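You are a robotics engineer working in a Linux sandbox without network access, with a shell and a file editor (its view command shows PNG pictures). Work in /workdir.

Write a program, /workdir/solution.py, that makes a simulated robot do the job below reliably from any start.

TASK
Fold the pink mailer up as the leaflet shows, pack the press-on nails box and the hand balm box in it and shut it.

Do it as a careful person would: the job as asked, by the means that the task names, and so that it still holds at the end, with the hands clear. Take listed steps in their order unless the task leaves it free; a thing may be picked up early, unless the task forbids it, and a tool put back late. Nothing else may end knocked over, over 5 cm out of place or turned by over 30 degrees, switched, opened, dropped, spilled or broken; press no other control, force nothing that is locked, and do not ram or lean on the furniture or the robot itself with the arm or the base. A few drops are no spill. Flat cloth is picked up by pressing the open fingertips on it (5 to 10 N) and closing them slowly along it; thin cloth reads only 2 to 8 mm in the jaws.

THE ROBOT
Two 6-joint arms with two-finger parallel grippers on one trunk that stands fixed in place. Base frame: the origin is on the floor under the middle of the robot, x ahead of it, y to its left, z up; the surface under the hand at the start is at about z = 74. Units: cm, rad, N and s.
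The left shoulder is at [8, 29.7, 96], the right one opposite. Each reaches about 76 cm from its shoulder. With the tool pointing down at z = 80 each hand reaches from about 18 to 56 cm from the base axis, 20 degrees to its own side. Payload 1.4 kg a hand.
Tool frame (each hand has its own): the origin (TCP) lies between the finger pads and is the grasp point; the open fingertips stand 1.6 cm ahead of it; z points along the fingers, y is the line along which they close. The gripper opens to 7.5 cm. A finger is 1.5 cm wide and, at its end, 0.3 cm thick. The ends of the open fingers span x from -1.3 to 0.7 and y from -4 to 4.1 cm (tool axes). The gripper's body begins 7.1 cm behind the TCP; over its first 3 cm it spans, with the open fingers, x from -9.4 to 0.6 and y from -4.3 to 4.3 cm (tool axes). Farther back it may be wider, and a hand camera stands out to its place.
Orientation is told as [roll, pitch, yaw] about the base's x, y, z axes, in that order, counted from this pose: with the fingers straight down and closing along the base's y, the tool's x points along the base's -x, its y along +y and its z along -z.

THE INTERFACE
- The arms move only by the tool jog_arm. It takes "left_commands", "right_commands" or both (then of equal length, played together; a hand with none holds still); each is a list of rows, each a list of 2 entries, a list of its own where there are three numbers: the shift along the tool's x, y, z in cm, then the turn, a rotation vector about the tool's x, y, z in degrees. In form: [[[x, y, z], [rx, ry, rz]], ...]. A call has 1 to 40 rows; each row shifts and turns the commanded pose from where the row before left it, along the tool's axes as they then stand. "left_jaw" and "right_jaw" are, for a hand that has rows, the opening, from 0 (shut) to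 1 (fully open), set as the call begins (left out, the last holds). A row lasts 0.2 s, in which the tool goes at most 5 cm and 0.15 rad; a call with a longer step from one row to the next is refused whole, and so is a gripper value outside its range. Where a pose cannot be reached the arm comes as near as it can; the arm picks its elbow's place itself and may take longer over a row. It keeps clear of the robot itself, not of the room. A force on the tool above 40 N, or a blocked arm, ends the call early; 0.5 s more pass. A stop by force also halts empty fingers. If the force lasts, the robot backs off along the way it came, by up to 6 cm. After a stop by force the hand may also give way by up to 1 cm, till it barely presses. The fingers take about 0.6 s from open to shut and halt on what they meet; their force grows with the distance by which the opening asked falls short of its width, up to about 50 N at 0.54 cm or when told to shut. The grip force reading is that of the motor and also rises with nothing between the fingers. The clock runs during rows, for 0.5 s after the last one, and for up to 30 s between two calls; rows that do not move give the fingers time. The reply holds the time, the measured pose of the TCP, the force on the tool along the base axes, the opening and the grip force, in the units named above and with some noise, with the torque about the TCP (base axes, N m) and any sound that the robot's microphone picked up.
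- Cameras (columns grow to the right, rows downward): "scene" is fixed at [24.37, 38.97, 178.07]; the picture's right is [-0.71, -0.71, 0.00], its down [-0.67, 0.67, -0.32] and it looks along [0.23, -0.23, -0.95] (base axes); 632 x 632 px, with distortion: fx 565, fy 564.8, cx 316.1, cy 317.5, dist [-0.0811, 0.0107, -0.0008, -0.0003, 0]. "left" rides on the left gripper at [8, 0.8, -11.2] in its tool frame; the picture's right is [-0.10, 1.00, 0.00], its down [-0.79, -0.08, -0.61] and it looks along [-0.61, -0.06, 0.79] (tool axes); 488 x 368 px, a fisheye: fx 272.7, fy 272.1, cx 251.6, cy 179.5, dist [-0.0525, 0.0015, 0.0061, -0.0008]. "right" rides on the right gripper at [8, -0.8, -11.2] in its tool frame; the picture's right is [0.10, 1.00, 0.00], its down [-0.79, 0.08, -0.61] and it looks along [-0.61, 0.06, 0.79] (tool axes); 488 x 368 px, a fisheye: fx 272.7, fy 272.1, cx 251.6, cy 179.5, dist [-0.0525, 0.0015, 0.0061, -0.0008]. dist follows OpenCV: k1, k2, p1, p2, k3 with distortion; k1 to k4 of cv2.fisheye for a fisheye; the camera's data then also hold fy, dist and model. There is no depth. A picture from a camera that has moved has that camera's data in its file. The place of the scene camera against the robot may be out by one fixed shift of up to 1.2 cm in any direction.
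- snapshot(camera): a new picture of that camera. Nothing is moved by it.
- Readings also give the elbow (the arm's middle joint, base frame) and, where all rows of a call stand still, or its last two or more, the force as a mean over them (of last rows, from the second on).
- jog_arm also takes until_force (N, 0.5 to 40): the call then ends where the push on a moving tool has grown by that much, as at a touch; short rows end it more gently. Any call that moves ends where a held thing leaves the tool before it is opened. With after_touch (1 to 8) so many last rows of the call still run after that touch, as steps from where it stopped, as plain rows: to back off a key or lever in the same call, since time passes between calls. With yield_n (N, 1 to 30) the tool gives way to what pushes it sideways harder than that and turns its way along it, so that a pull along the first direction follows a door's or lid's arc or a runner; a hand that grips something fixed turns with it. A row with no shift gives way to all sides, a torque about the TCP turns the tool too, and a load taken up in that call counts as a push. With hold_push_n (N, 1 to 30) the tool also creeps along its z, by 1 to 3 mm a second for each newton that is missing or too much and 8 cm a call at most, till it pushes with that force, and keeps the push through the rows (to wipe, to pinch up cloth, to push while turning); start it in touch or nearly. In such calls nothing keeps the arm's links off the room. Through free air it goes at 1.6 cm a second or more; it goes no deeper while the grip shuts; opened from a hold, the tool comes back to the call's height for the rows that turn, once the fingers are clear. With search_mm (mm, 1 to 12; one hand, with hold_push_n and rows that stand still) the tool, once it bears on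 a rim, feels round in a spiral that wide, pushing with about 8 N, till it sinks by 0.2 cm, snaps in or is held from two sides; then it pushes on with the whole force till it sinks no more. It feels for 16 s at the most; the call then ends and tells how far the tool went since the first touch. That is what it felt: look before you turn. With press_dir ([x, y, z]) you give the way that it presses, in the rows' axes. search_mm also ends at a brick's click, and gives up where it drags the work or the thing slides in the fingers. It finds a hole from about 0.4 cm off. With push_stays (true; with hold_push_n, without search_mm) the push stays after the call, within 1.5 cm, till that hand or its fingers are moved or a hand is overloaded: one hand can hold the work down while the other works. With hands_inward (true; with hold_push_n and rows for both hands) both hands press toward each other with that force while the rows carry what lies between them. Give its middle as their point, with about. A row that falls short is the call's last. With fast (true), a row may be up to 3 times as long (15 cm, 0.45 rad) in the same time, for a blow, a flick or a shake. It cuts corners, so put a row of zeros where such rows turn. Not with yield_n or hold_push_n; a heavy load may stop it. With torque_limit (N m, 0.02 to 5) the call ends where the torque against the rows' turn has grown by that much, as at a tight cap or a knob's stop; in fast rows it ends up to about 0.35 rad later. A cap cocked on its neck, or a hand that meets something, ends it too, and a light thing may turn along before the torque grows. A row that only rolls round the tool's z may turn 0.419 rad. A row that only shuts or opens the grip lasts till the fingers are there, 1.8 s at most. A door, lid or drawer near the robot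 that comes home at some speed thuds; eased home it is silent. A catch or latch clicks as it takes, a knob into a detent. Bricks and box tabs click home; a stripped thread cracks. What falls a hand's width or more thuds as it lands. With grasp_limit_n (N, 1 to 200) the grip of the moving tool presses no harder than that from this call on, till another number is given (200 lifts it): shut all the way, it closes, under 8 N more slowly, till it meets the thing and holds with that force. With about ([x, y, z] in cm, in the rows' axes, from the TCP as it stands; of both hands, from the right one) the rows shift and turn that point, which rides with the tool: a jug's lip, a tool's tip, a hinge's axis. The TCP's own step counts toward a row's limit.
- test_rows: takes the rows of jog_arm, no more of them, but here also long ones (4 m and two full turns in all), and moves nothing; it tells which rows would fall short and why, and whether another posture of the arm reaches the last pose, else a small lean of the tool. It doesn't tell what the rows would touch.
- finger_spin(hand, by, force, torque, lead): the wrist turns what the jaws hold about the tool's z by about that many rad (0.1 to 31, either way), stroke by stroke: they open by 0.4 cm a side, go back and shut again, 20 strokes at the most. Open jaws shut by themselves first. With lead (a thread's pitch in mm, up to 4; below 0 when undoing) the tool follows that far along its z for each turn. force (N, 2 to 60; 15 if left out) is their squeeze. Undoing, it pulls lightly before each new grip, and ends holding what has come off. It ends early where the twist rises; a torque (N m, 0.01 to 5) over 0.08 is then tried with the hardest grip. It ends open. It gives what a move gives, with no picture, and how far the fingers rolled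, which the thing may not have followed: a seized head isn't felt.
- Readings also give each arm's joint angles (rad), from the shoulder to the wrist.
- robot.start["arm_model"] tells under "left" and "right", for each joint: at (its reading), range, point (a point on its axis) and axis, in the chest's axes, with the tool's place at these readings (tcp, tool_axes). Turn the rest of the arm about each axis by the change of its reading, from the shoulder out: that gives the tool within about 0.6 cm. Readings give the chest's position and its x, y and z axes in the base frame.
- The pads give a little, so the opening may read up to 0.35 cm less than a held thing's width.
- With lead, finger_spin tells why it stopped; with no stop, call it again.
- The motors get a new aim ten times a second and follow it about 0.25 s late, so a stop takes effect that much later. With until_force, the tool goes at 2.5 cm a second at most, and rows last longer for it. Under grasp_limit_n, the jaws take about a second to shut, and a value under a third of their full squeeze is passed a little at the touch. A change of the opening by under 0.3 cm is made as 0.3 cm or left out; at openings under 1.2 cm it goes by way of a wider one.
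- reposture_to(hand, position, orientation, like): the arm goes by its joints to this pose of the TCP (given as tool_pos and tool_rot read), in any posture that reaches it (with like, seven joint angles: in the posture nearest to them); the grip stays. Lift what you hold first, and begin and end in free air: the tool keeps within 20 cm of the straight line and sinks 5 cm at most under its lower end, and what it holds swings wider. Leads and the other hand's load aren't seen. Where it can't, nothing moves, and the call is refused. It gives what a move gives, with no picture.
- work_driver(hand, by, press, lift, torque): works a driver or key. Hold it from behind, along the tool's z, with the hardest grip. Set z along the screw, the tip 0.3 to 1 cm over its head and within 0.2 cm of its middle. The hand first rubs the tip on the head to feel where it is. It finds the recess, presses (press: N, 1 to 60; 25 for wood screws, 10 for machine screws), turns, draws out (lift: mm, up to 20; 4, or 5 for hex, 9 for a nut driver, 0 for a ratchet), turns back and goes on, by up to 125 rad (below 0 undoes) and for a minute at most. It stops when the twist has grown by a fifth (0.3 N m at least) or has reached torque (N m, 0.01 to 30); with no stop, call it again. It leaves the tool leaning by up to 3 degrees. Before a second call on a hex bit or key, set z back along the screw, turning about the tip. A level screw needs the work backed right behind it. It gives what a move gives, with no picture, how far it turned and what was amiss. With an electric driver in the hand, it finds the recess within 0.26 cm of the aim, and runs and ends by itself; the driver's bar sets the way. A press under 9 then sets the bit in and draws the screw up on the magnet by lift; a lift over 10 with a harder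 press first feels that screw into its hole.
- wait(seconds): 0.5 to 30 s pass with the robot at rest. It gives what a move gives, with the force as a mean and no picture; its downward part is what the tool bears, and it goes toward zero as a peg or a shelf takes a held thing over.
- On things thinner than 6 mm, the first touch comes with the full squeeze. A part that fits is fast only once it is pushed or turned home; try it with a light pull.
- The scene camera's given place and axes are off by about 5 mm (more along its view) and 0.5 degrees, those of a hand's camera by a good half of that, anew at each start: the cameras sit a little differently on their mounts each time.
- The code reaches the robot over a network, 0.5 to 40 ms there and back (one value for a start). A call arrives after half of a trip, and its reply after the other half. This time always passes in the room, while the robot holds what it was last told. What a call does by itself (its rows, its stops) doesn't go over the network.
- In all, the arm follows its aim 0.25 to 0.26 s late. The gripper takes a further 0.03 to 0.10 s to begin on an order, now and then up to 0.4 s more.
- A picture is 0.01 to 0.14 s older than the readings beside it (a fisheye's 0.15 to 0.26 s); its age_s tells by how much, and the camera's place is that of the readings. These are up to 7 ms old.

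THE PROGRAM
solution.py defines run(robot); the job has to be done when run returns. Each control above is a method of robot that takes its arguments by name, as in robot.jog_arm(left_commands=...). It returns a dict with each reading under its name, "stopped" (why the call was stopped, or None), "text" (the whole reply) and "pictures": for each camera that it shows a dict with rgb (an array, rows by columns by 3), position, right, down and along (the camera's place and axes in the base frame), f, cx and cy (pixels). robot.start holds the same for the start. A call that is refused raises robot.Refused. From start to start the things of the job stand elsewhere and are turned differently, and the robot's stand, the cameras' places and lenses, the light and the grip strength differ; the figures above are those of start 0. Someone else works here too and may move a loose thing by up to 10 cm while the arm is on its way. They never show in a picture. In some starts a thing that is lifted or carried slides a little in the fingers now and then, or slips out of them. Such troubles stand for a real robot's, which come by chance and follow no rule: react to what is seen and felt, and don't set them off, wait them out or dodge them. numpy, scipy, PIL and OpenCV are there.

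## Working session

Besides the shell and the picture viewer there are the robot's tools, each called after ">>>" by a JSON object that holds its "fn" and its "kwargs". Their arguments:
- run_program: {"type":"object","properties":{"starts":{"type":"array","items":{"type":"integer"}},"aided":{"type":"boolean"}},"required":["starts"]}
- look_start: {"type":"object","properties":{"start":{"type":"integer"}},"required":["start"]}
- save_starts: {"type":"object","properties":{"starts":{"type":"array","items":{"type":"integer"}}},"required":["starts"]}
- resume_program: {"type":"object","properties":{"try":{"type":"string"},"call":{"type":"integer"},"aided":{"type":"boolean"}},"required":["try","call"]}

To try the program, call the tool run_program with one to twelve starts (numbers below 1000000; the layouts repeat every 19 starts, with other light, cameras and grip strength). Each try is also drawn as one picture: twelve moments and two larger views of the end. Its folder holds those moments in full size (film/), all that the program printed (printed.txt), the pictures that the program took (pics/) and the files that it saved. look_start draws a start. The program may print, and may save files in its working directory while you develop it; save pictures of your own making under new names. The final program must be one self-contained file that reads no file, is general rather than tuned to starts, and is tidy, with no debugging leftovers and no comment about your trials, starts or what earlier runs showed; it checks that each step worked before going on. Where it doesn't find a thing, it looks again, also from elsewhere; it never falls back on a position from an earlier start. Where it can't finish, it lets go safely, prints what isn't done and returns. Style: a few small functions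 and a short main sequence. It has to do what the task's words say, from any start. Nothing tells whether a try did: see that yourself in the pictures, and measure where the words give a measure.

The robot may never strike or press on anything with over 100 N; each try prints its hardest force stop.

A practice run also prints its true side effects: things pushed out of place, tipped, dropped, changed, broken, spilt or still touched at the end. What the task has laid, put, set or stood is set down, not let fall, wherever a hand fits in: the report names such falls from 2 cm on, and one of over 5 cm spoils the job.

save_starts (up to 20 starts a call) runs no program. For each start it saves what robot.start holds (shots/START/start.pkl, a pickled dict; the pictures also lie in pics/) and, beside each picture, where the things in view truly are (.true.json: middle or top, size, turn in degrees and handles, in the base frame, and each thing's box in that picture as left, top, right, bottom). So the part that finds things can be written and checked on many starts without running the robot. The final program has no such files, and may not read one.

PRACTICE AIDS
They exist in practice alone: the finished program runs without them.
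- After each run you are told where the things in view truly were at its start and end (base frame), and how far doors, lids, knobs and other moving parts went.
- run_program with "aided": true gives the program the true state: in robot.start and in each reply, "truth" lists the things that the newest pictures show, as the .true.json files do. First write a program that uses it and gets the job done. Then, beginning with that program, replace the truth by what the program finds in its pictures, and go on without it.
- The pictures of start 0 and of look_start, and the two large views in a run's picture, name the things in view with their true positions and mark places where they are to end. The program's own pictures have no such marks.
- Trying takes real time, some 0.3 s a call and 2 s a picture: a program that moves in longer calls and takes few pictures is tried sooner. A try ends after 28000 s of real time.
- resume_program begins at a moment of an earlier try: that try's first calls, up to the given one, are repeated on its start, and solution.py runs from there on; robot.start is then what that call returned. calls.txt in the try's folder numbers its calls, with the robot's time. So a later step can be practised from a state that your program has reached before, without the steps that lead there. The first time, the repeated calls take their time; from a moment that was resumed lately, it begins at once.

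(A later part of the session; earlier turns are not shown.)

```bash
cd /workdir && cat dev/p6_job.py dev/p7_fold.py
```

```text
# ---------------------------------------------------------------- the job

CAMERAS = ("scene", "left", "right")


class Job:
    """The arms, the cameras and what is known about the mailer."""

    def __init__(self, robot):
        self.arms = Arms(robot)
        self.eyes = Eyes(robot, self.arms)
        self.shape = dict(FLAT)
        self.filled = CARD

    def tip(self, axes, point, side=0.0):
        """The hand's pose with a fingertip (side: its place along the tool's y) at a point, all in the mailer's axes."""
        return mailer_frame(self.shape) @ pose(axes, point - axes @ (TIP + side * Y))

    def push(self, hand, T, force):
        return pushing(hand, T, turn(Z, self.shape["yaw"]) @ force)

    def go(self, hand, path, jaw=None, **options):
        return self.arms.move({hand: path}, jaws={} if jaw is None else {hand: jaw}, **options)

    def release(self, hand, opening):
        self.go(hand, [self.arms.where(hand)])
        self.go(hand, [], opening, hold=1)

    def sweep(self, hand, stations, tip=TIP, tolerance=1.0):
        """Take a fingertip through (pose, expected force) stations, aiming farther where the card holds it back."""
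        lead = np.zeros(3)
        for T, force in stations:
            for _ in range(2):
                self.go(hand, [pose(p=lead) @ pushing(hand, T, force, tip)])
                miss = apply(T, tip) - apply(self.arms.where(hand), tip)
                trace(self, hand, tip, f"lead={lead.round(1)} miss={miss.round(1)}")
                lead = np.clip(lead + 0.7 * miss, (-5, -5, -1.5), (5, 5, 1.5))
                if norm(miss) < tolerance:
                    break

    def travel(self, goals, jaws):
        """Bring hands to new poses by way of a height that clears the walls."""
        def high(T):
            return raised(T, max(0, TABLE + 10 - T[2, 3]))

        now = {hand: self.arms.where(hand) for hand in goals}
        self.arms.move({hand: [T, high(T)] for hand, T in now.items() if T[2, 3] < TABLE + 9}, 22)
        self.arms.move({hand: [high(T)] for hand, T in goals.items()}, 22, {h: w for h, w in jaws.items() if w < self.arms.opening(h)})
        self.arms.move({hand: [high(T), T] for hand, T in goals.items()}, jaws=jaws)

    def lookout(self, hand, farther=0):
        s = SIDE[hand]
        return self.tip(leaning(32, 90 - 125 * s), ((17 + farther) * s, -3, 11))

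    def track(self, cameras, folds=()):
        """Fit the mailer's place and some folds to new pictures. Returns the share of its border that fits."""
        outlines = [card_outline(self.eyes.look(c)) for c in cameras]

        def agreement(shape):
            return sum(o.agreement(mailer_faces(shape, o.view.frame[:3, 3])) for o in outlines)

        self.shape, share = fit_mailer(outlines, self.shape)
        for fold in folds:
            angles = sorted(range(-51, 140, 3), key=lambda a: abs(a - self.shape[fold]))
            self.shape = max(({**self.shape, fold: a} for a in angles), key=agreement)
        if folds:
            self.shape, share = fit_mailer(outlines, self.shape)
        return share

    def watch(self, hand, *folds):
        self.travel({hand: self.lookout(hand, 6)}, {hand: OPEN})
        return self.track(["scene", hand], folds)

    def inspect(self, *folds):
        self.travel({h: self.lookout(h) for h in HANDS}, dict.fromkeys(HANDS, OPEN))
        return self.track(CAMERAS, folds)


def fit_mailer(outlines, shape):
    def scene_of(numbers):
        return [(mailer_faces(changed(shape, PLACE, numbers), o.view.frame[:3, 3]), o.view.frame) for o in outlines]

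    numbers, misses = fit(outlines, scene_of, [1, 1, 4])
    return changed(shape, PLACE, numbers), (misses < 3).sum() / max(len(misses), 60)


def clear_view(job):
    for hand, s in SIDE.items():
        job.arms.reposture(hand, pose(turn(Z, -45 * s) @ DOWN, (22, -50 * s, 100)))


def find_blank(job, view):
    def outlines_at(yaw):
        return mailer_faces(dict(FLAT, x=0, y=0, yaw=yaw), 200 * Z)

    evidence = view.from_above(view.masks["pink"] * 1.0 - view.masks["wood"])
    score, *place = best_match(evidence, outlines_at, range(-270, 90, 4))
    job.shape, _ = fit_mailer([card_outline(view)], dict(FLAT, **dict(zip(PLACE, place))))
    return score > 0.45


def work_spot(job, view):
    """The place for the blank that suits the arms best and leaves room round it."""
    def footprint(x, y, yaw):
        return cells(apply(flat_pose(x, y, yaw), points))

    blank = distance_to(view.draw(mailer_faces(job.shape, 200 * Z))) < 6
    taken = opened(view.from_above(~view.masks["wood"] & ~blank) > 0.5, 4) & (GRID[..., 0] > 25)
    room = distance_to(taken) * CELL
    points = np.vstack(mailer_faces(dict(FLAT, x=0, y=0, yaw=0), 200 * Z) + [[(-31, 0, 0), (-31, 8, 0), (25, -2, 0), (25, 2, 0), (17.5, 9, 0), (17.5, 12, 0)]])
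    spots = [(x, y, yaw) for x in range(35, 38) for y in range(4, 30) for yaw in range(-94, -73, 4)]
    return min(spots, key=lambda s: norm((np.array(s) - (36, 10, -86)) * (6, 1, 0.5)) + 30 * max(0, 1.6 - sample(room, footprint(*s)).min()))


def calibrate(job, hands):
    """Look at the flat blank from the kinds of pose in which the hands will work."""
    middle = flat_pose(np.clip(job.shape["x"], 32, 38), job.shape["y"], -90)
    views = {hand: [] for hand in hands}
    for lean, camera, point in (((-0.5, 0.1), (1, -0.4), (9, -3, 10)), ((-0.6, 0.1), (0, -1), (12, 5, 9)), ((-0.1, 0.35), (0, -1), (11, 1, 10))):
        flips = {hand: np.array([SIDE[hand], 1, 1]) for hand in hands}
        paths = {hand: [middle @ pose(aim(f * (*lean, -1), f * (*camera, 0)), f * point)] for hand, f in flips.items()}
        job.arms.move(paths, speed=24, jaws=dict.fromkeys(hands, OPEN), hold=1)
        for hand in hands:
            views[hand].append(job.eyes.raw(hand))
    return job.eyes.calibrate(views, job.shape)


def drag_blank(job, spot):
    """Slide the blank toward a spot under a pressed fingertip of each hand."""
    paths = {}
    for hand, point in (("left", (-5, 9, CARD)), ("right", (16, 1, CARD))):
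        way = [reaching(hand, apply(between(mailer_frame(job.shape), flat_pose(*spot), t), point)) for t in np.linspace(0, 1, 12)]
        pull = (way[-1] - way[0])[:3, 3]
        pressed = [pushing(hand, T, pull * min(4, k + 1) / max(norm(pull), 1) - 7 * Z) for k, T in enumerate(way)]
        paths[hand] = [raised(way[0], 4)] + landing(hand, way[0], 7) + pressed + [pressed[-1], way[-1], raised(way[-1], 7)]
    job.arms.move({hand: path[:1] for hand, path in paths.items()}, jaws=dict.fromkeys(HANDS, 0))
    job.arms.move(paths)


def set_out_blank(job):
    clear_view(job)
    view = job.eyes.look("scene")
    find_blank(job, view)
    spot = work_spot(job, view)
    for _ in range(4):
        if norm((np.array([job.shape[k] for k in PLACE]) - spot) * (1.4, 0.7, 0.25)) < 1.2:
            break
        drag_blank(job, spot)
        print(spot, find_blank(job, job.eyes.look("scene"))); mark(job, "drag")
    print(calibrate(job, HANDS)); mark(job, "cal")


# ---------------------------------------------------------------- folding

class Crease:
    """Poses of an open hand that straddles a crease, given by where its outer fingertip is."""

    def __init__(self, job, panel, point, camera, lean, back, opening):
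        self.panel, self.lean, self.back, self.opening = panel, lean, back, opening
        self.frame = panel_frames({**job.shape, panel: 0})[panel]
        inward = inv(self.frame) @ mailer_frame(job.shape)
        self.camera = X * np.sign(inward[0, :3] @ camera)
        self.along, self.length, _ = apply(inward, (*point, 0))
        self.finger = TIP - self.camera[0] * opening / 2 * Y

    def at(self, angle, radius):
        lean = np.interp(angle, (10, 80), np.broadcast_to(self.lean, 2))
        axes = turn(X, -self.back) @ aim(-Z * cos(lean) - self.camera * sin(lean), self.camera)
        return self.frame @ pose(axes, turn(X, angle) @ [self.along, radius, -CARD / 2] - axes @ self.finger)

    def way(self, angle):
        return self.frame[:3, :3] @ turn(X, angle) @ Z

    def swung(self, T, angle):
        return self.frame @ pose(turn(X, angle)) @ inv(self.frame) @ T


def nip_edge(job, panel, point, camera):
    """Pinch a flat panel between its edge and the card behind its crease and tip it up. True if it came along."""
    def room(choice):
        crease = Crease(job, panel, point, camera, choice[1], 1.3, OPEN)
        return min(8, *(joint_room(choice[0], crease.swung(crease.at(0, crease.length), a)) for a in (0, 42)))

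    hand, lean = max([(h, lean) for h in HANDS[::-1 if point[0] > 0 else 1] for lean in (10, 18, 26)], key=room)
    crease, other = Crease(job, panel, point, camera, lean, 1.3, OPEN), OTHER[hand]
    job.travel({hand: raised(crease.at(0, crease.length + 0.4), 2.5), other: job.lookout(other, 0 if SIDE[hand] * point[0] > -5 else 16)}, {hand: OPEN})
    job.arms.wait(0.5)
    old = job.shape
    print("   track", round(job.track([hand]), 2), np.array([job.shape[k] - old[k] for k in PLACE]))
    crease = Crease(job, panel, point, camera, lean, 1.3, OPEN)
    start = crease.at(0, crease.length + 0.4)
    job.go(hand, [raised(start, 2.5)] * 2 + landing(hand, start, 16))
    probe(job, hand, crease, panel, "pressed")
    roll = [pushing(hand, crease.swung(start, a), -16 * Z, crease.finger * [1, -min(a / 8, 0.8), 1]) for a in (0.3, 0.6, 0.9, 1.2, 5, 11, 18, 25, 32, 39, 39.5, 40)]
    job.go(hand, roll, 0, grasp_limit_n=7.9)
    probe(job, hand, crease, panel, "rolled")
    held = job.arms.opening(hand) > (3 if job.arms.squeeze(hand) > 1 else crease.length - 0.5)
    job.go(hand, [crease.swung(start, 38)] * 2 + [raised(crease.swung(start, 25), 4)], OPEN, grasp_limit_n=200)
    return held


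def lift_edge(job, panel, point, camera):
    """Bend a flat panel up a little, so that a gap stays under its edge."""
    for _ in range(6):
        if nip_edge(job, panel, point, camera):
            job.shape[panel] = 12
            return
        job.inspect()
    raise Trouble(f"the {panel} panel would not lift")


def pin(job, hand, axes, point, force, jaw=OPEN):
    pinned = job.tip(axes, point)
    job.travel({hand: raised(pinned, 2)}, {hand: jaw})
    job.go(hand, landing(hand, pinned, force))


def fold_over(job, hand, crease, force, limit):
    """Slip a finger under a lifted panel, press the panel over to an angle and let it spring back."""
    length, rest = crease.length, 0.62 * limit - 10
    job.travel({hand: crease.at(80 / length, length + 1.1)}, {hand: crease.opening})
    job.go(hand, [crease.at(rise / length, length + beyond) for rise, beyond in ((33, 0.9), (17, 0.8), (17, 0.1), (22, -0.5), (33, -1))])
    arc = [(crease.at(a, length - 1.5), force * crease.way(np.clip(a - 10, 70, 150))) for a in (15, *np.linspace(35, limit, limit // 26), limit)]
    job.sweep(hand, arc, crease.finger)
    job.arms.wait(3.5)
    job.shape[crease.panel] = rest
    job.go(hand, [crease.at(a, length - 1.5) for a in np.linspace(limit, 0.65 * rest, 6)] + [crease.at(0.65 * rest, length + 2)])


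def hold_front(job, hand, along, press):
    """Pinch the standing front wall and bear down on it."""
    grip = job.tip(leaning(32, 90 - 90 * SIDE[hand]), (along * SIDE[hand], -HALF_DEPTH, 3.5))
    job.travel({hand: grip}, {hand: 3.5})
    job.go(hand, [], 0, hold=2, grasp_limit_n=200)
    job.go(hand, [pushing(hand, job.arms.where(hand), -press * Z)])


def swing_flap(job, hand, panel, height, lean, first):
    """Turn an upright flap right round with one finger and pinch it to its wall, so that it springs back to square."""
    def at(angle, radius, gap):
        axes = turn(Z, job.shape["yaw"]) @ leaning(lean, 90 - 90 * SIDE[hand] + max(0, 120 - angle) / 11)
        return pose(axes, apply(frame, (height * np.sign(frame[2, 0]), radius * cos(angle), radius * sin(angle) - gap / 2)) - axes @ TIP)

    frame = panel_frames({**job.shape, panel: 0})[panel]
    arc = [at(angle, 3.1, 4.5) for angle in range(first, 140, 20)]
    job.travel({hand: arc[0] @ pose(p=-(3 + 3.5 * cos(lean)) * Z)}, {hand: 4.5})
    job.go(hand, arc)
    state(job.arms, "round", (hand,))
    job.go(hand, [at(177, 2.6, 0)], 0, hold=2)
    job.arms.wait(3.5)
    state(job.arms, "in", (hand,))
    job.shape[panel] = 98
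    job.go(hand, arc[:-5:-1] + [arc[-4] @ pose(p=-5 * Z)], 4.5)


def swing_held(job, hand, panel, angle, push=0, press=0):
    """Turn a panel that a hand holds to an angle, pushing along the way and pressing down (N)."""
    hinge, start = panel_frames(job.shape)[panel], job.arms.where(hand)
    path = [hinge @ pose(turn(X, a)) @ inv(hinge) @ start for a in np.linspace(0, angle - job.shape[panel], 12)]
    job.go(hand, [pushing(hand, T, push * unit(np.cross(hinge[:3, 0], (T - hinge)[:3, 3])) - press * Z) for T in path[1:]])
    job.shape[panel] = angle
    state(job.arms, f"{panel} {angle:.0f}", (hand,))


def raise_back(job):
    """Turn the back wall up by its left ear, taking a new grip as often as needed, and keep hold of that ear."""
    def grip():
        ear = panel_frames({**job.shape, "left back ear": 92})["left back ear"]
        return pose(turn(Z, job.shape["yaw"]) @ leaning(-8, -90), apply(ear, (3.6, 3.4, 0)))

    job.travel({"left": raised(grip(), 6.5)}, {"left": 4})
    for stroke in range(5):
        if stroke != 1:
            pin(job, "right", leaning(30, 0), (4.3, 0, CARD), 14, 0)
        job.go("left", [grip()])
        job.go("left", [], 0, hold=3)
        swing_held(job, "left", "back", min(job.shape["back"] + 65, 87), push=2.5)
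        if stroke:
            job.watch("right", "back"); mark(job, "raised")
            if job.shape["back"] > 77:
                return swing_held(job, "left", "back", 88, press=4)
        job.arms.wait(3)
        swing_held(job, "left", "back", 0.63 * job.shape["back"] - 10)
        job.release("left", 2.5)
    raise Trouble("the back wall would not stand")


def roll_side(job, hand):
    """Push a side flap upright, then roll the hand about its outer fingertip so that the inner one breaks the rim's crease."""
    def at(out, up, roll, lean=33):
        return job.tip(turn(Y, s * roll) @ leaning(lean, -90), (s * (HALF_LENGTH + out), -0.4, up), -s * gap / 2)

    s, gap, other = SIDE[hand], 2.6, OTHER[hand]
    holding = job.arms.where(other)
    job.travel({hand: at(14, 4, 45, 10)}, {hand: gap})
    job.go(hand, [at(7, 5, 50, 20), at(2, 5.1, 50)], speed=10)
    job.shape[hand + " outer"] = 90
    for roll, push, press in ((50, 4, 1.5), (35, 4.5, 3.5), (18, 4, 4.5), (0, 3, 5.5)):
        job.arms.move({hand: [job.push(hand, at(0, 5.1, roll), (-s * push, 0, -press))], other: [job.push(other, holding, (s * push, 0, -4))]}, 10)
        trace(job, hand, TIP - s * gap / 2 * Y, f"{roll}")
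    job.shape.update({hand + " rim": 90, hand + " inner": 90, hand + " front ear": 90, hand + " back ear": 90, "back": 90, "front": 90})
    job.arms.move({hand: [pushing(hand, at(0.6, 3, 0), -3 * Z)], other: [pushing(other, holding, -4 * Z)]}, 10, {hand: 3.6})
    job.arms.wait(3)
    trace(job, hand, TIP, "3.6")


def seat_tabs(job, hand):
    """Pinch a rolled side flat near its foot, then draw it down in a light grip until its tabs click into their slots."""
    for grip, press in ((7.9, 8), (7.9, 12), (15, 16), (15, 20)):
        middle = apply(inv(mailer_frame(job.shape)) @ job.arms.where(hand), TIP)[0]
        low = job.tip(leaning(26, -90), (middle, -2, 1.8))
        job.arms.heard = ""
        job.go(hand, [pushing(hand, low, -2 * Z)], 3.6)
        job.go(hand, [], 0, hold=1, grasp_limit_n=200)
        trace(job, hand, TIP, f"full {job.arms.squeeze(hand)} {job.arms.opening(hand)}")
        if "click" not in job.arms.heard:
            job.release(hand, 1.8)
            job.go(hand, [raised(job.arms.where(hand), 1.5)])
            trace(job, hand, TIP, f"off {job.arms.squeeze(hand)} {job.arms.opening(hand)}")
            job.go(hand, [], 0, hold=1, grasp_limit_n=grip)
            trace(job, hand, TIP, f"pinched {job.arms.squeeze(hand)} {job.arms.opening(hand)}")
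            job.go(hand, [pushing(hand, raised(job.arms.where(hand), -2.5), -press * Z)], speed=10)
            trace(job, hand, TIP, f"drawn {job.arms.squeeze(hand)}"); show(job.arms, hand)
        if "click" in job.arms.heard:
            return
        job.release(hand, 2)
    raise Trouble(f"the {hand} wall's tabs would not click home")


def carry(job, hand, spot):
    """Slide the mailer, held by a wall, to a spot."""
    start = job.arms.where(hand)
    end = flat_pose(*spot) @ inv(mailer_frame(job.shape)) @ start
    job.go(hand, [start, raised(start, 0.4), raised(end, 0.4), raised(end, -0.4)], speed=10)
    job.shape.update(zip(PLACE, spot))


def lift_all(job):
    for hand in HANDS[::-1]:
        lift_edge(job, hand + " inner", (21.4 * SIDE[hand], 0), -Y)
        lift_edge(job, hand + " back ear", (14.15 * SIDE[hand], 8), -Y)
    lift_edge(job, "front", (-3, -11.4), -X)
    job.inspect(); mark(job, "lifted")


def fold_front(job):
    pin(job, "right", leaning(37, 0), (7.7, 5, CARD), 19)
    fold_over(job, "left", Crease(job, "front", (-2.8, -11.4), -X, 30, 8, OPEN), 4.5, 160)
    job.shape.update({h + " front ear": -35 for h in HANDS})
    print(job.inspect("front", "left front ear", "right front ear")); mark(job, "front")


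def fold_ears(job):
    for hand in HANDS:
        hold_front(job, OTHER[hand], 6.2, 3)
        swing_flap(job, hand, hand + " front ear", 3.35, 32, -110)
        job.release(OTHER[hand], 3)
        print(job.inspect(hand + " front ear")); mark(job, "ear")
    for hand, s in SIDE.items():
        pin(job, OTHER[hand], *((leaning(28, -30), (5.5, 7, CARD)) if hand == "left" else (leaning(12, -100), (-6, 15, CARD))), 9)
        fold_over(job, hand, Crease(job, hand + " back ear", (14.15 * s, 8.5), -Y, 15, 35, 4), 1, 175)
        print(job.inspect()); mark(job, "back ear")


def fold_side(job, hand):
    print(job.watch(hand, "back")); mark(job, "side")
    fold_over(job, hand, Crease(job, hand + " outer", (21.4 * SIDE[hand], 0), -Y, (10, 28), 35, 4), 1, 100)
    roll_side(job, hand); mark(job, "rolled")
    seat_tabs(job, hand)
    job.go(hand, [job.arms.where(hand)], 0, grasp_limit_n=200)
    job.release(OTHER[hand], 3.5)


def fold_sides(job):
    raise_back(job); mark(job, "held")
    fold_side(job, "right")
    job.watch("left", "back")
    y = np.clip(job.shape["y"], 11, 15)
    carry(job, "right", (37, y, -90))
    job.go("right", [pushing("right", job.arms.where("right"), -9 * Z)])
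    fold_side(job, "left")
    job.watch("right")
    carry(job, "left", (33.5, y, -90))
    job.release("left", 3.5)
    print(job.inspect("back")); mark(job, "tray")
```

```bash
cd /workdir && cat dev/p8_pack.py dev/p9_shut.py dev/e9.py dev/e8.py
```

```text
# ---------------------------------------------------------------- packing

BOX_HEIGHT, BOARD = 1.7, 0.8


class Box:
    """One of the cartons: its looks and where it lies."""

    def __init__(self, name, colour, length, width):
        self.name, self.colour, self.length, self.width = name, colour, length, width
        self.edge = along_outline(np.array([(1, 1), (-1, 1), (-1, -1), (1, -1)]) * (length / 2, width / 2))
        self.frame = None

    def faces(self, frame):
        return [apply(frame, self.edge + z * Z) for z in np.linspace(0, BOX_HEIGHT, 4)]


def support(job, view, place):
    """The height of what a carton lies on at a place: the mailer's contents, the board or the table."""
    if (np.abs(apply(inv(mailer_frame(job.shape)), (*place, 0))[:2]) < (HALF_LENGTH, HALF_DEPTH)).all():
        return TABLE + job.filled
    near = norm(GRID[..., :2] - place, axis=2) < 5.5
    wood, grey = (view.from_above(mask)[near].sum() for mask in (view.masks["wood"], view.masks["grey"] & ~view.masks["black"]))
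    return TABLE + BOARD * (grey > wood)


def see_box(job, box, camera):
    """Look for a carton within the right hand's reach. True if it was found."""
    view = job.eyes.look(camera)
    patch = view.masks[box.colour] | view.masks["white"]
    blobs = cv2.connectedComponents((distance_to(patch) < 2).astype(np.uint8))[1]
    patch &= np.isin(blobs, blobs[opened(view.masks[box.colour], 3)])
    evidence = view.from_above(patch, TABLE + 2)
    evidence = (evidence - cv2.blur(evidence, (35, 35))) * (norm((GRID - shoulder("right"))[..., :2], axis=2) < 76)
    score, *place = best_match(evidence, lambda yaw: box.faces(flat_pose(0, 0, yaw))[:1], range(0, 180, 5))
    if score < 0.45:
        print("   no", box.name, camera, score)
        return False
    z = support(job, view, place[:2])
    numbers, misses = fit([Outline(view, patch, ~view.masks["black"])],
                          lambda numbers: [(box.faces(flat_pose(*(place + numbers), z)), view.frame)], [1.5, 1.5, 10])
    box.frame = flat_pose(*(place + numbers), z)
    boxes(job, box, camera, score, misses)
    return (misses < 2.5).sum() > max(25, 0.4 * len(misses))


def grasp_pose(box):
    """The pose that takes a carton across its middle and can also set it down in the mailer; None if out of reach."""
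    yaw = turn_vector(box.frame[:3, :3])[2]
    for lean in range(24, 37, 3):
        poses = [pose(axes, box.frame[:3, 3] + 0.25 * Z - axes @ TIP) for axes in (leaning(lean, yaw), leaning(lean, yaw + 180))]
        best = max(poses, key=lambda T: joint_room("right", raised(T, 3)))
        if joint_room("right", raised(best, 3)) > 6:
            return best


def hover_pose(box):
    grasp = grasp_pose(box)
    return reaching("right", box.frame[:3, 3] + 9 * Z, 15) if grasp is None else grasp @ pose(p=-9 * Z)


def find_box(job, box):
    """Find a carton and bring the right hand over it for a close look."""
    for spot in (None, (22, -45), (40, -30), (45, -10)):
        if spot:
            job.travel({"right": reaching("right", (*spot, TABLE + 18), 30)}, {"right": OPEN})
        seen = see_box(job, box, "scene") or see_box(job, box, "right")
        for _ in range(4 * seen):
            before = box.frame
            job.travel({"right": hover_pose(box)}, {"right": OPEN})
            job.arms.wait(0.5)
            if not see_box(job, box, "right"):
                break
            if norm((box.frame - before)[:2, 3]) < 2.5:
                return
    raise Trouble(f"the {box.name} was not found")


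def turn_box(job, box):
    """Hook one end of a far carton and pull it round, so that the carton points more toward the shoulder."""
    ends = [apply(box.frame, (end * (box.length / 2 - 1.2), 0, 0.8)) for end in (1, -1)]
    end = min(ends, key=lambda point: norm(point - shoulder("right")))
    out = box.frame[:3, 1] * np.sign(box.frame[:3, 1] @ (end - shoulder("right")))
    behind, pulled = (reaching("right", end + out * (box.width / 2 + step), 25) for step in (2.2, -3))
    job.travel({"right": raised(behind, 4)}, {"right": 0})
    job.go("right", [raised(behind, 1), behind, pulled, between(pulled, behind, 0.2), raised(between(pulled, behind, 0.2), 4)], speed=6)


def holding(job, box):
    return abs(job.arms.opening("right") - box.width) < 0.7


def bring_box(job, box):
    """Take a carton and set it down in the middle of the mailer, unless it is lost on the way."""
    def over(u, height):
        return job.tip(leaning(lean, 0), (u, -0.25 - 2 * (height > 8), height))

    grasp = grasp_pose(box)
    lean = np.degrees(np.arccos(-grasp[2, 2]))
    job.go("right", [raised(grasp, 3), raised(grasp, 1), raised(grasp, 0.4), grasp], speed=10)
    job.go("right", [], 0, hold=2, grasp_limit_n=7.9)
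    show(job.arms, "right", f"gripped {job.arms.squeeze('right')}")
    for path in ([raised(grasp, 3), raised(grasp @ pose(p=-5 * Z), 4), over(23, 9)], None):
        if not holding(job, box):
            return
        if path is None:
            job.track(["scene", "left"])
        job.go("right", path or [over(0, 9)])
    if holding(job, box):
        job.go("right", [over(0, 6)] + landing("right", over(0, job.filled + 0.25), 1), speed=8)
        show(job.arms, "right", f"down {job.arms.squeeze('right')}")
        job.release("right", box.width + 0.6)
        job.go("right", [over(0, 6), over(0, 10)], speed=10)


def packed(job, box):
    corners = apply(inv(mailer_frame(job.shape)) @ box.frame, box.edge)
    return (np.abs(corners[:, :2] - (0, 0.5)) < (7.6, 5.3)).all()


def pack(job, box):
    for _ in range(8):
        job.travel({"right": job.lookout("right", 6)}, {"right": OPEN})
        find_box(job, box); mark(job, "found")
        if grasp_pose(box) is None:
            turn_box(job, box)
            continue
        bring_box(job, box)
        job.go("right", [], OPEN, hold=2, grasp_limit_n=200)
        job.track(CAMERAS)
        if see_box(job, box, "right") and packed(job, box):
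            job.filled += BOX_HEIGHT
            return
    raise Trouble(f"the {box.name} is not packed")


def pack_boxes(job):
    job.watch("left")
    pack(job, Box("press-on nails box", "purple", 9.5, 5.2)); mark(job, "nails")
    pack(job, Box("hand balm box", "green", 10.0, 4.0))
    job.inspect(); mark(job, "packed")


# ---------------------------------------------------------------- shutting

def bend_tuck(job, hand):
    """Take the tuck flap from the side and twist it over, no farther than needed: its spring holds the lid shut."""
    s = SIDE[hand]
    axes = aim(-s * X, -Y)
    grip = panel_frames(job.shape)["tuck"] @ pose(axes, (5.3 * s, 1.5, 0) - axes @ TIP)
    job.travel({hand: grip @ pose(p=-9 * Z)}, {hand: 4.5})
    job.go(hand, [grip])
    job.go(hand, [], 0, hold=3)
    state(job.arms, f"gripped {job.arms.opening(hand)}", (hand,))
    swing_held(job, hand, "tuck", 122)
    job.arms.wait(3)
    swing_held(job, hand, "tuck", 66)
    job.release(hand, 2.5)
    job.go(hand, [job.arms.where(hand) @ pose(p=-9 * Z), grip @ pose(p=-9 * Z)])


def fold_lid_flaps(job):
    for hand in HANDS:
        hold_front(job, OTHER[hand], 2.5, 12)
        if hand == "left":
            bend_tuck(job, hand)
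            print(job.watch(hand, "lid", "tuck")); mark(job, "tuck")
        swing_flap(job, hand, hand + " wing", 3.6, 72, -25)
        job.release(OTHER[hand], 3)
        print(job.inspect("lid", hand + " wing")); mark(job, "wing")


def pin_rim(job):
    """Hold the mailer down with the right hand's fingertips on its rim, clear of the lid's way."""
    def on_rim():
        return job.tip(turn(Y, 25) @ leaning(8, -90), (HALF_LENGTH - 0.25, 0.5, HEIGHT + 0.4))

    job.travel({"right": raised(on_rim(), 2.5)}, {"right": 0})
    job.arms.wait(0.5)
    print(job.track(["right"])); mark(job, "over rim")
    job.go("right", landing("right", on_rim(), 14))
    trace(job, "right", TIP, "pinned")


def close_lid(job):
    """Bring the lid down with the rear finger while the front one bends the tuck in behind the front wall."""
    def rear_tip(v, height, gap):
        return job.tip(leaning(28, 180), (-0.5, v - gap / 2, height + 0.1))

    def on_lid(angle):
        return rear_tip(HALF_DEPTH - 9.3 * sin(angle), HEIGHT + CARD + 9.3 * cos(angle), OPEN)

    first = job.shape["lid"] - 9
    job.go("left", [raised(job.arms.where("left"), 12), raised(on_lid(first), 7)], OPEN)
    pin_rim(job)
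    job.go("left", [on_lid(a) for a in np.linspace(first, 52, 7)], speed=10)
    trace(job, "left", TIP, "lid")
    for v, height, push in ((-0.8, 11.2, 0), (0.3, 9.8, 1.5), (1.6, 9.1, 3.5), (1.3, 8, 3.5), (0.9, 7.2, 3)):
        job.go("left", [job.push("left", rear_tip(v, height, 5.8), (0, push, -3))], 5.8, speed=6)
        trace(job, "left", TIP, f"{v - 2.9:.1f} {height}")
    job.go("left", [pushing("left", rear_tip(-3, 7.2, OPEN), -3 * Z)], OPEN, speed=6)
    trace(job, "left", TIP, "forward")
    job.shape.update(lid=90, tuck=90)
    job.travel({"right": job.lookout("right")}, {"right": OPEN})
    job.go("left", landing("left", rear_tip(-4, HEIGHT, OPEN), 10), hold=2)
    job.arms.wait(4)
    trace(job, "left", TIP, "home")


TRACE = False
SPOTS = "efg"
FOLDS = dict(front=90, back=90, left_front_ear=90, right_front_ear=90, left_back_ear=90, right_back_ear=90, left_inner=90, right_inner=90, left_rim=90, right_rim=90, left_outer=90, right_outer=90)
def steps(job):
    print(job.inspect("lid"))
    fold_lid_flaps(job)
    close_lid(job)
    print(job.inspect("lid")); mark(job, "shut")


def run(robot):
    job = begin(robot, "045_start0", 398)
    try:
        steps(job)
    except Trouble as e:
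        print("TROUBLE", e)
    finally:
        job.arms.robot.save()


def steps(job):
    crease_all(job)


def run(robot):
    job = begin(robot)
    try:
        set_out_blank(job)
        steps(job)
    finally:
        job.arms.robot.save()
```

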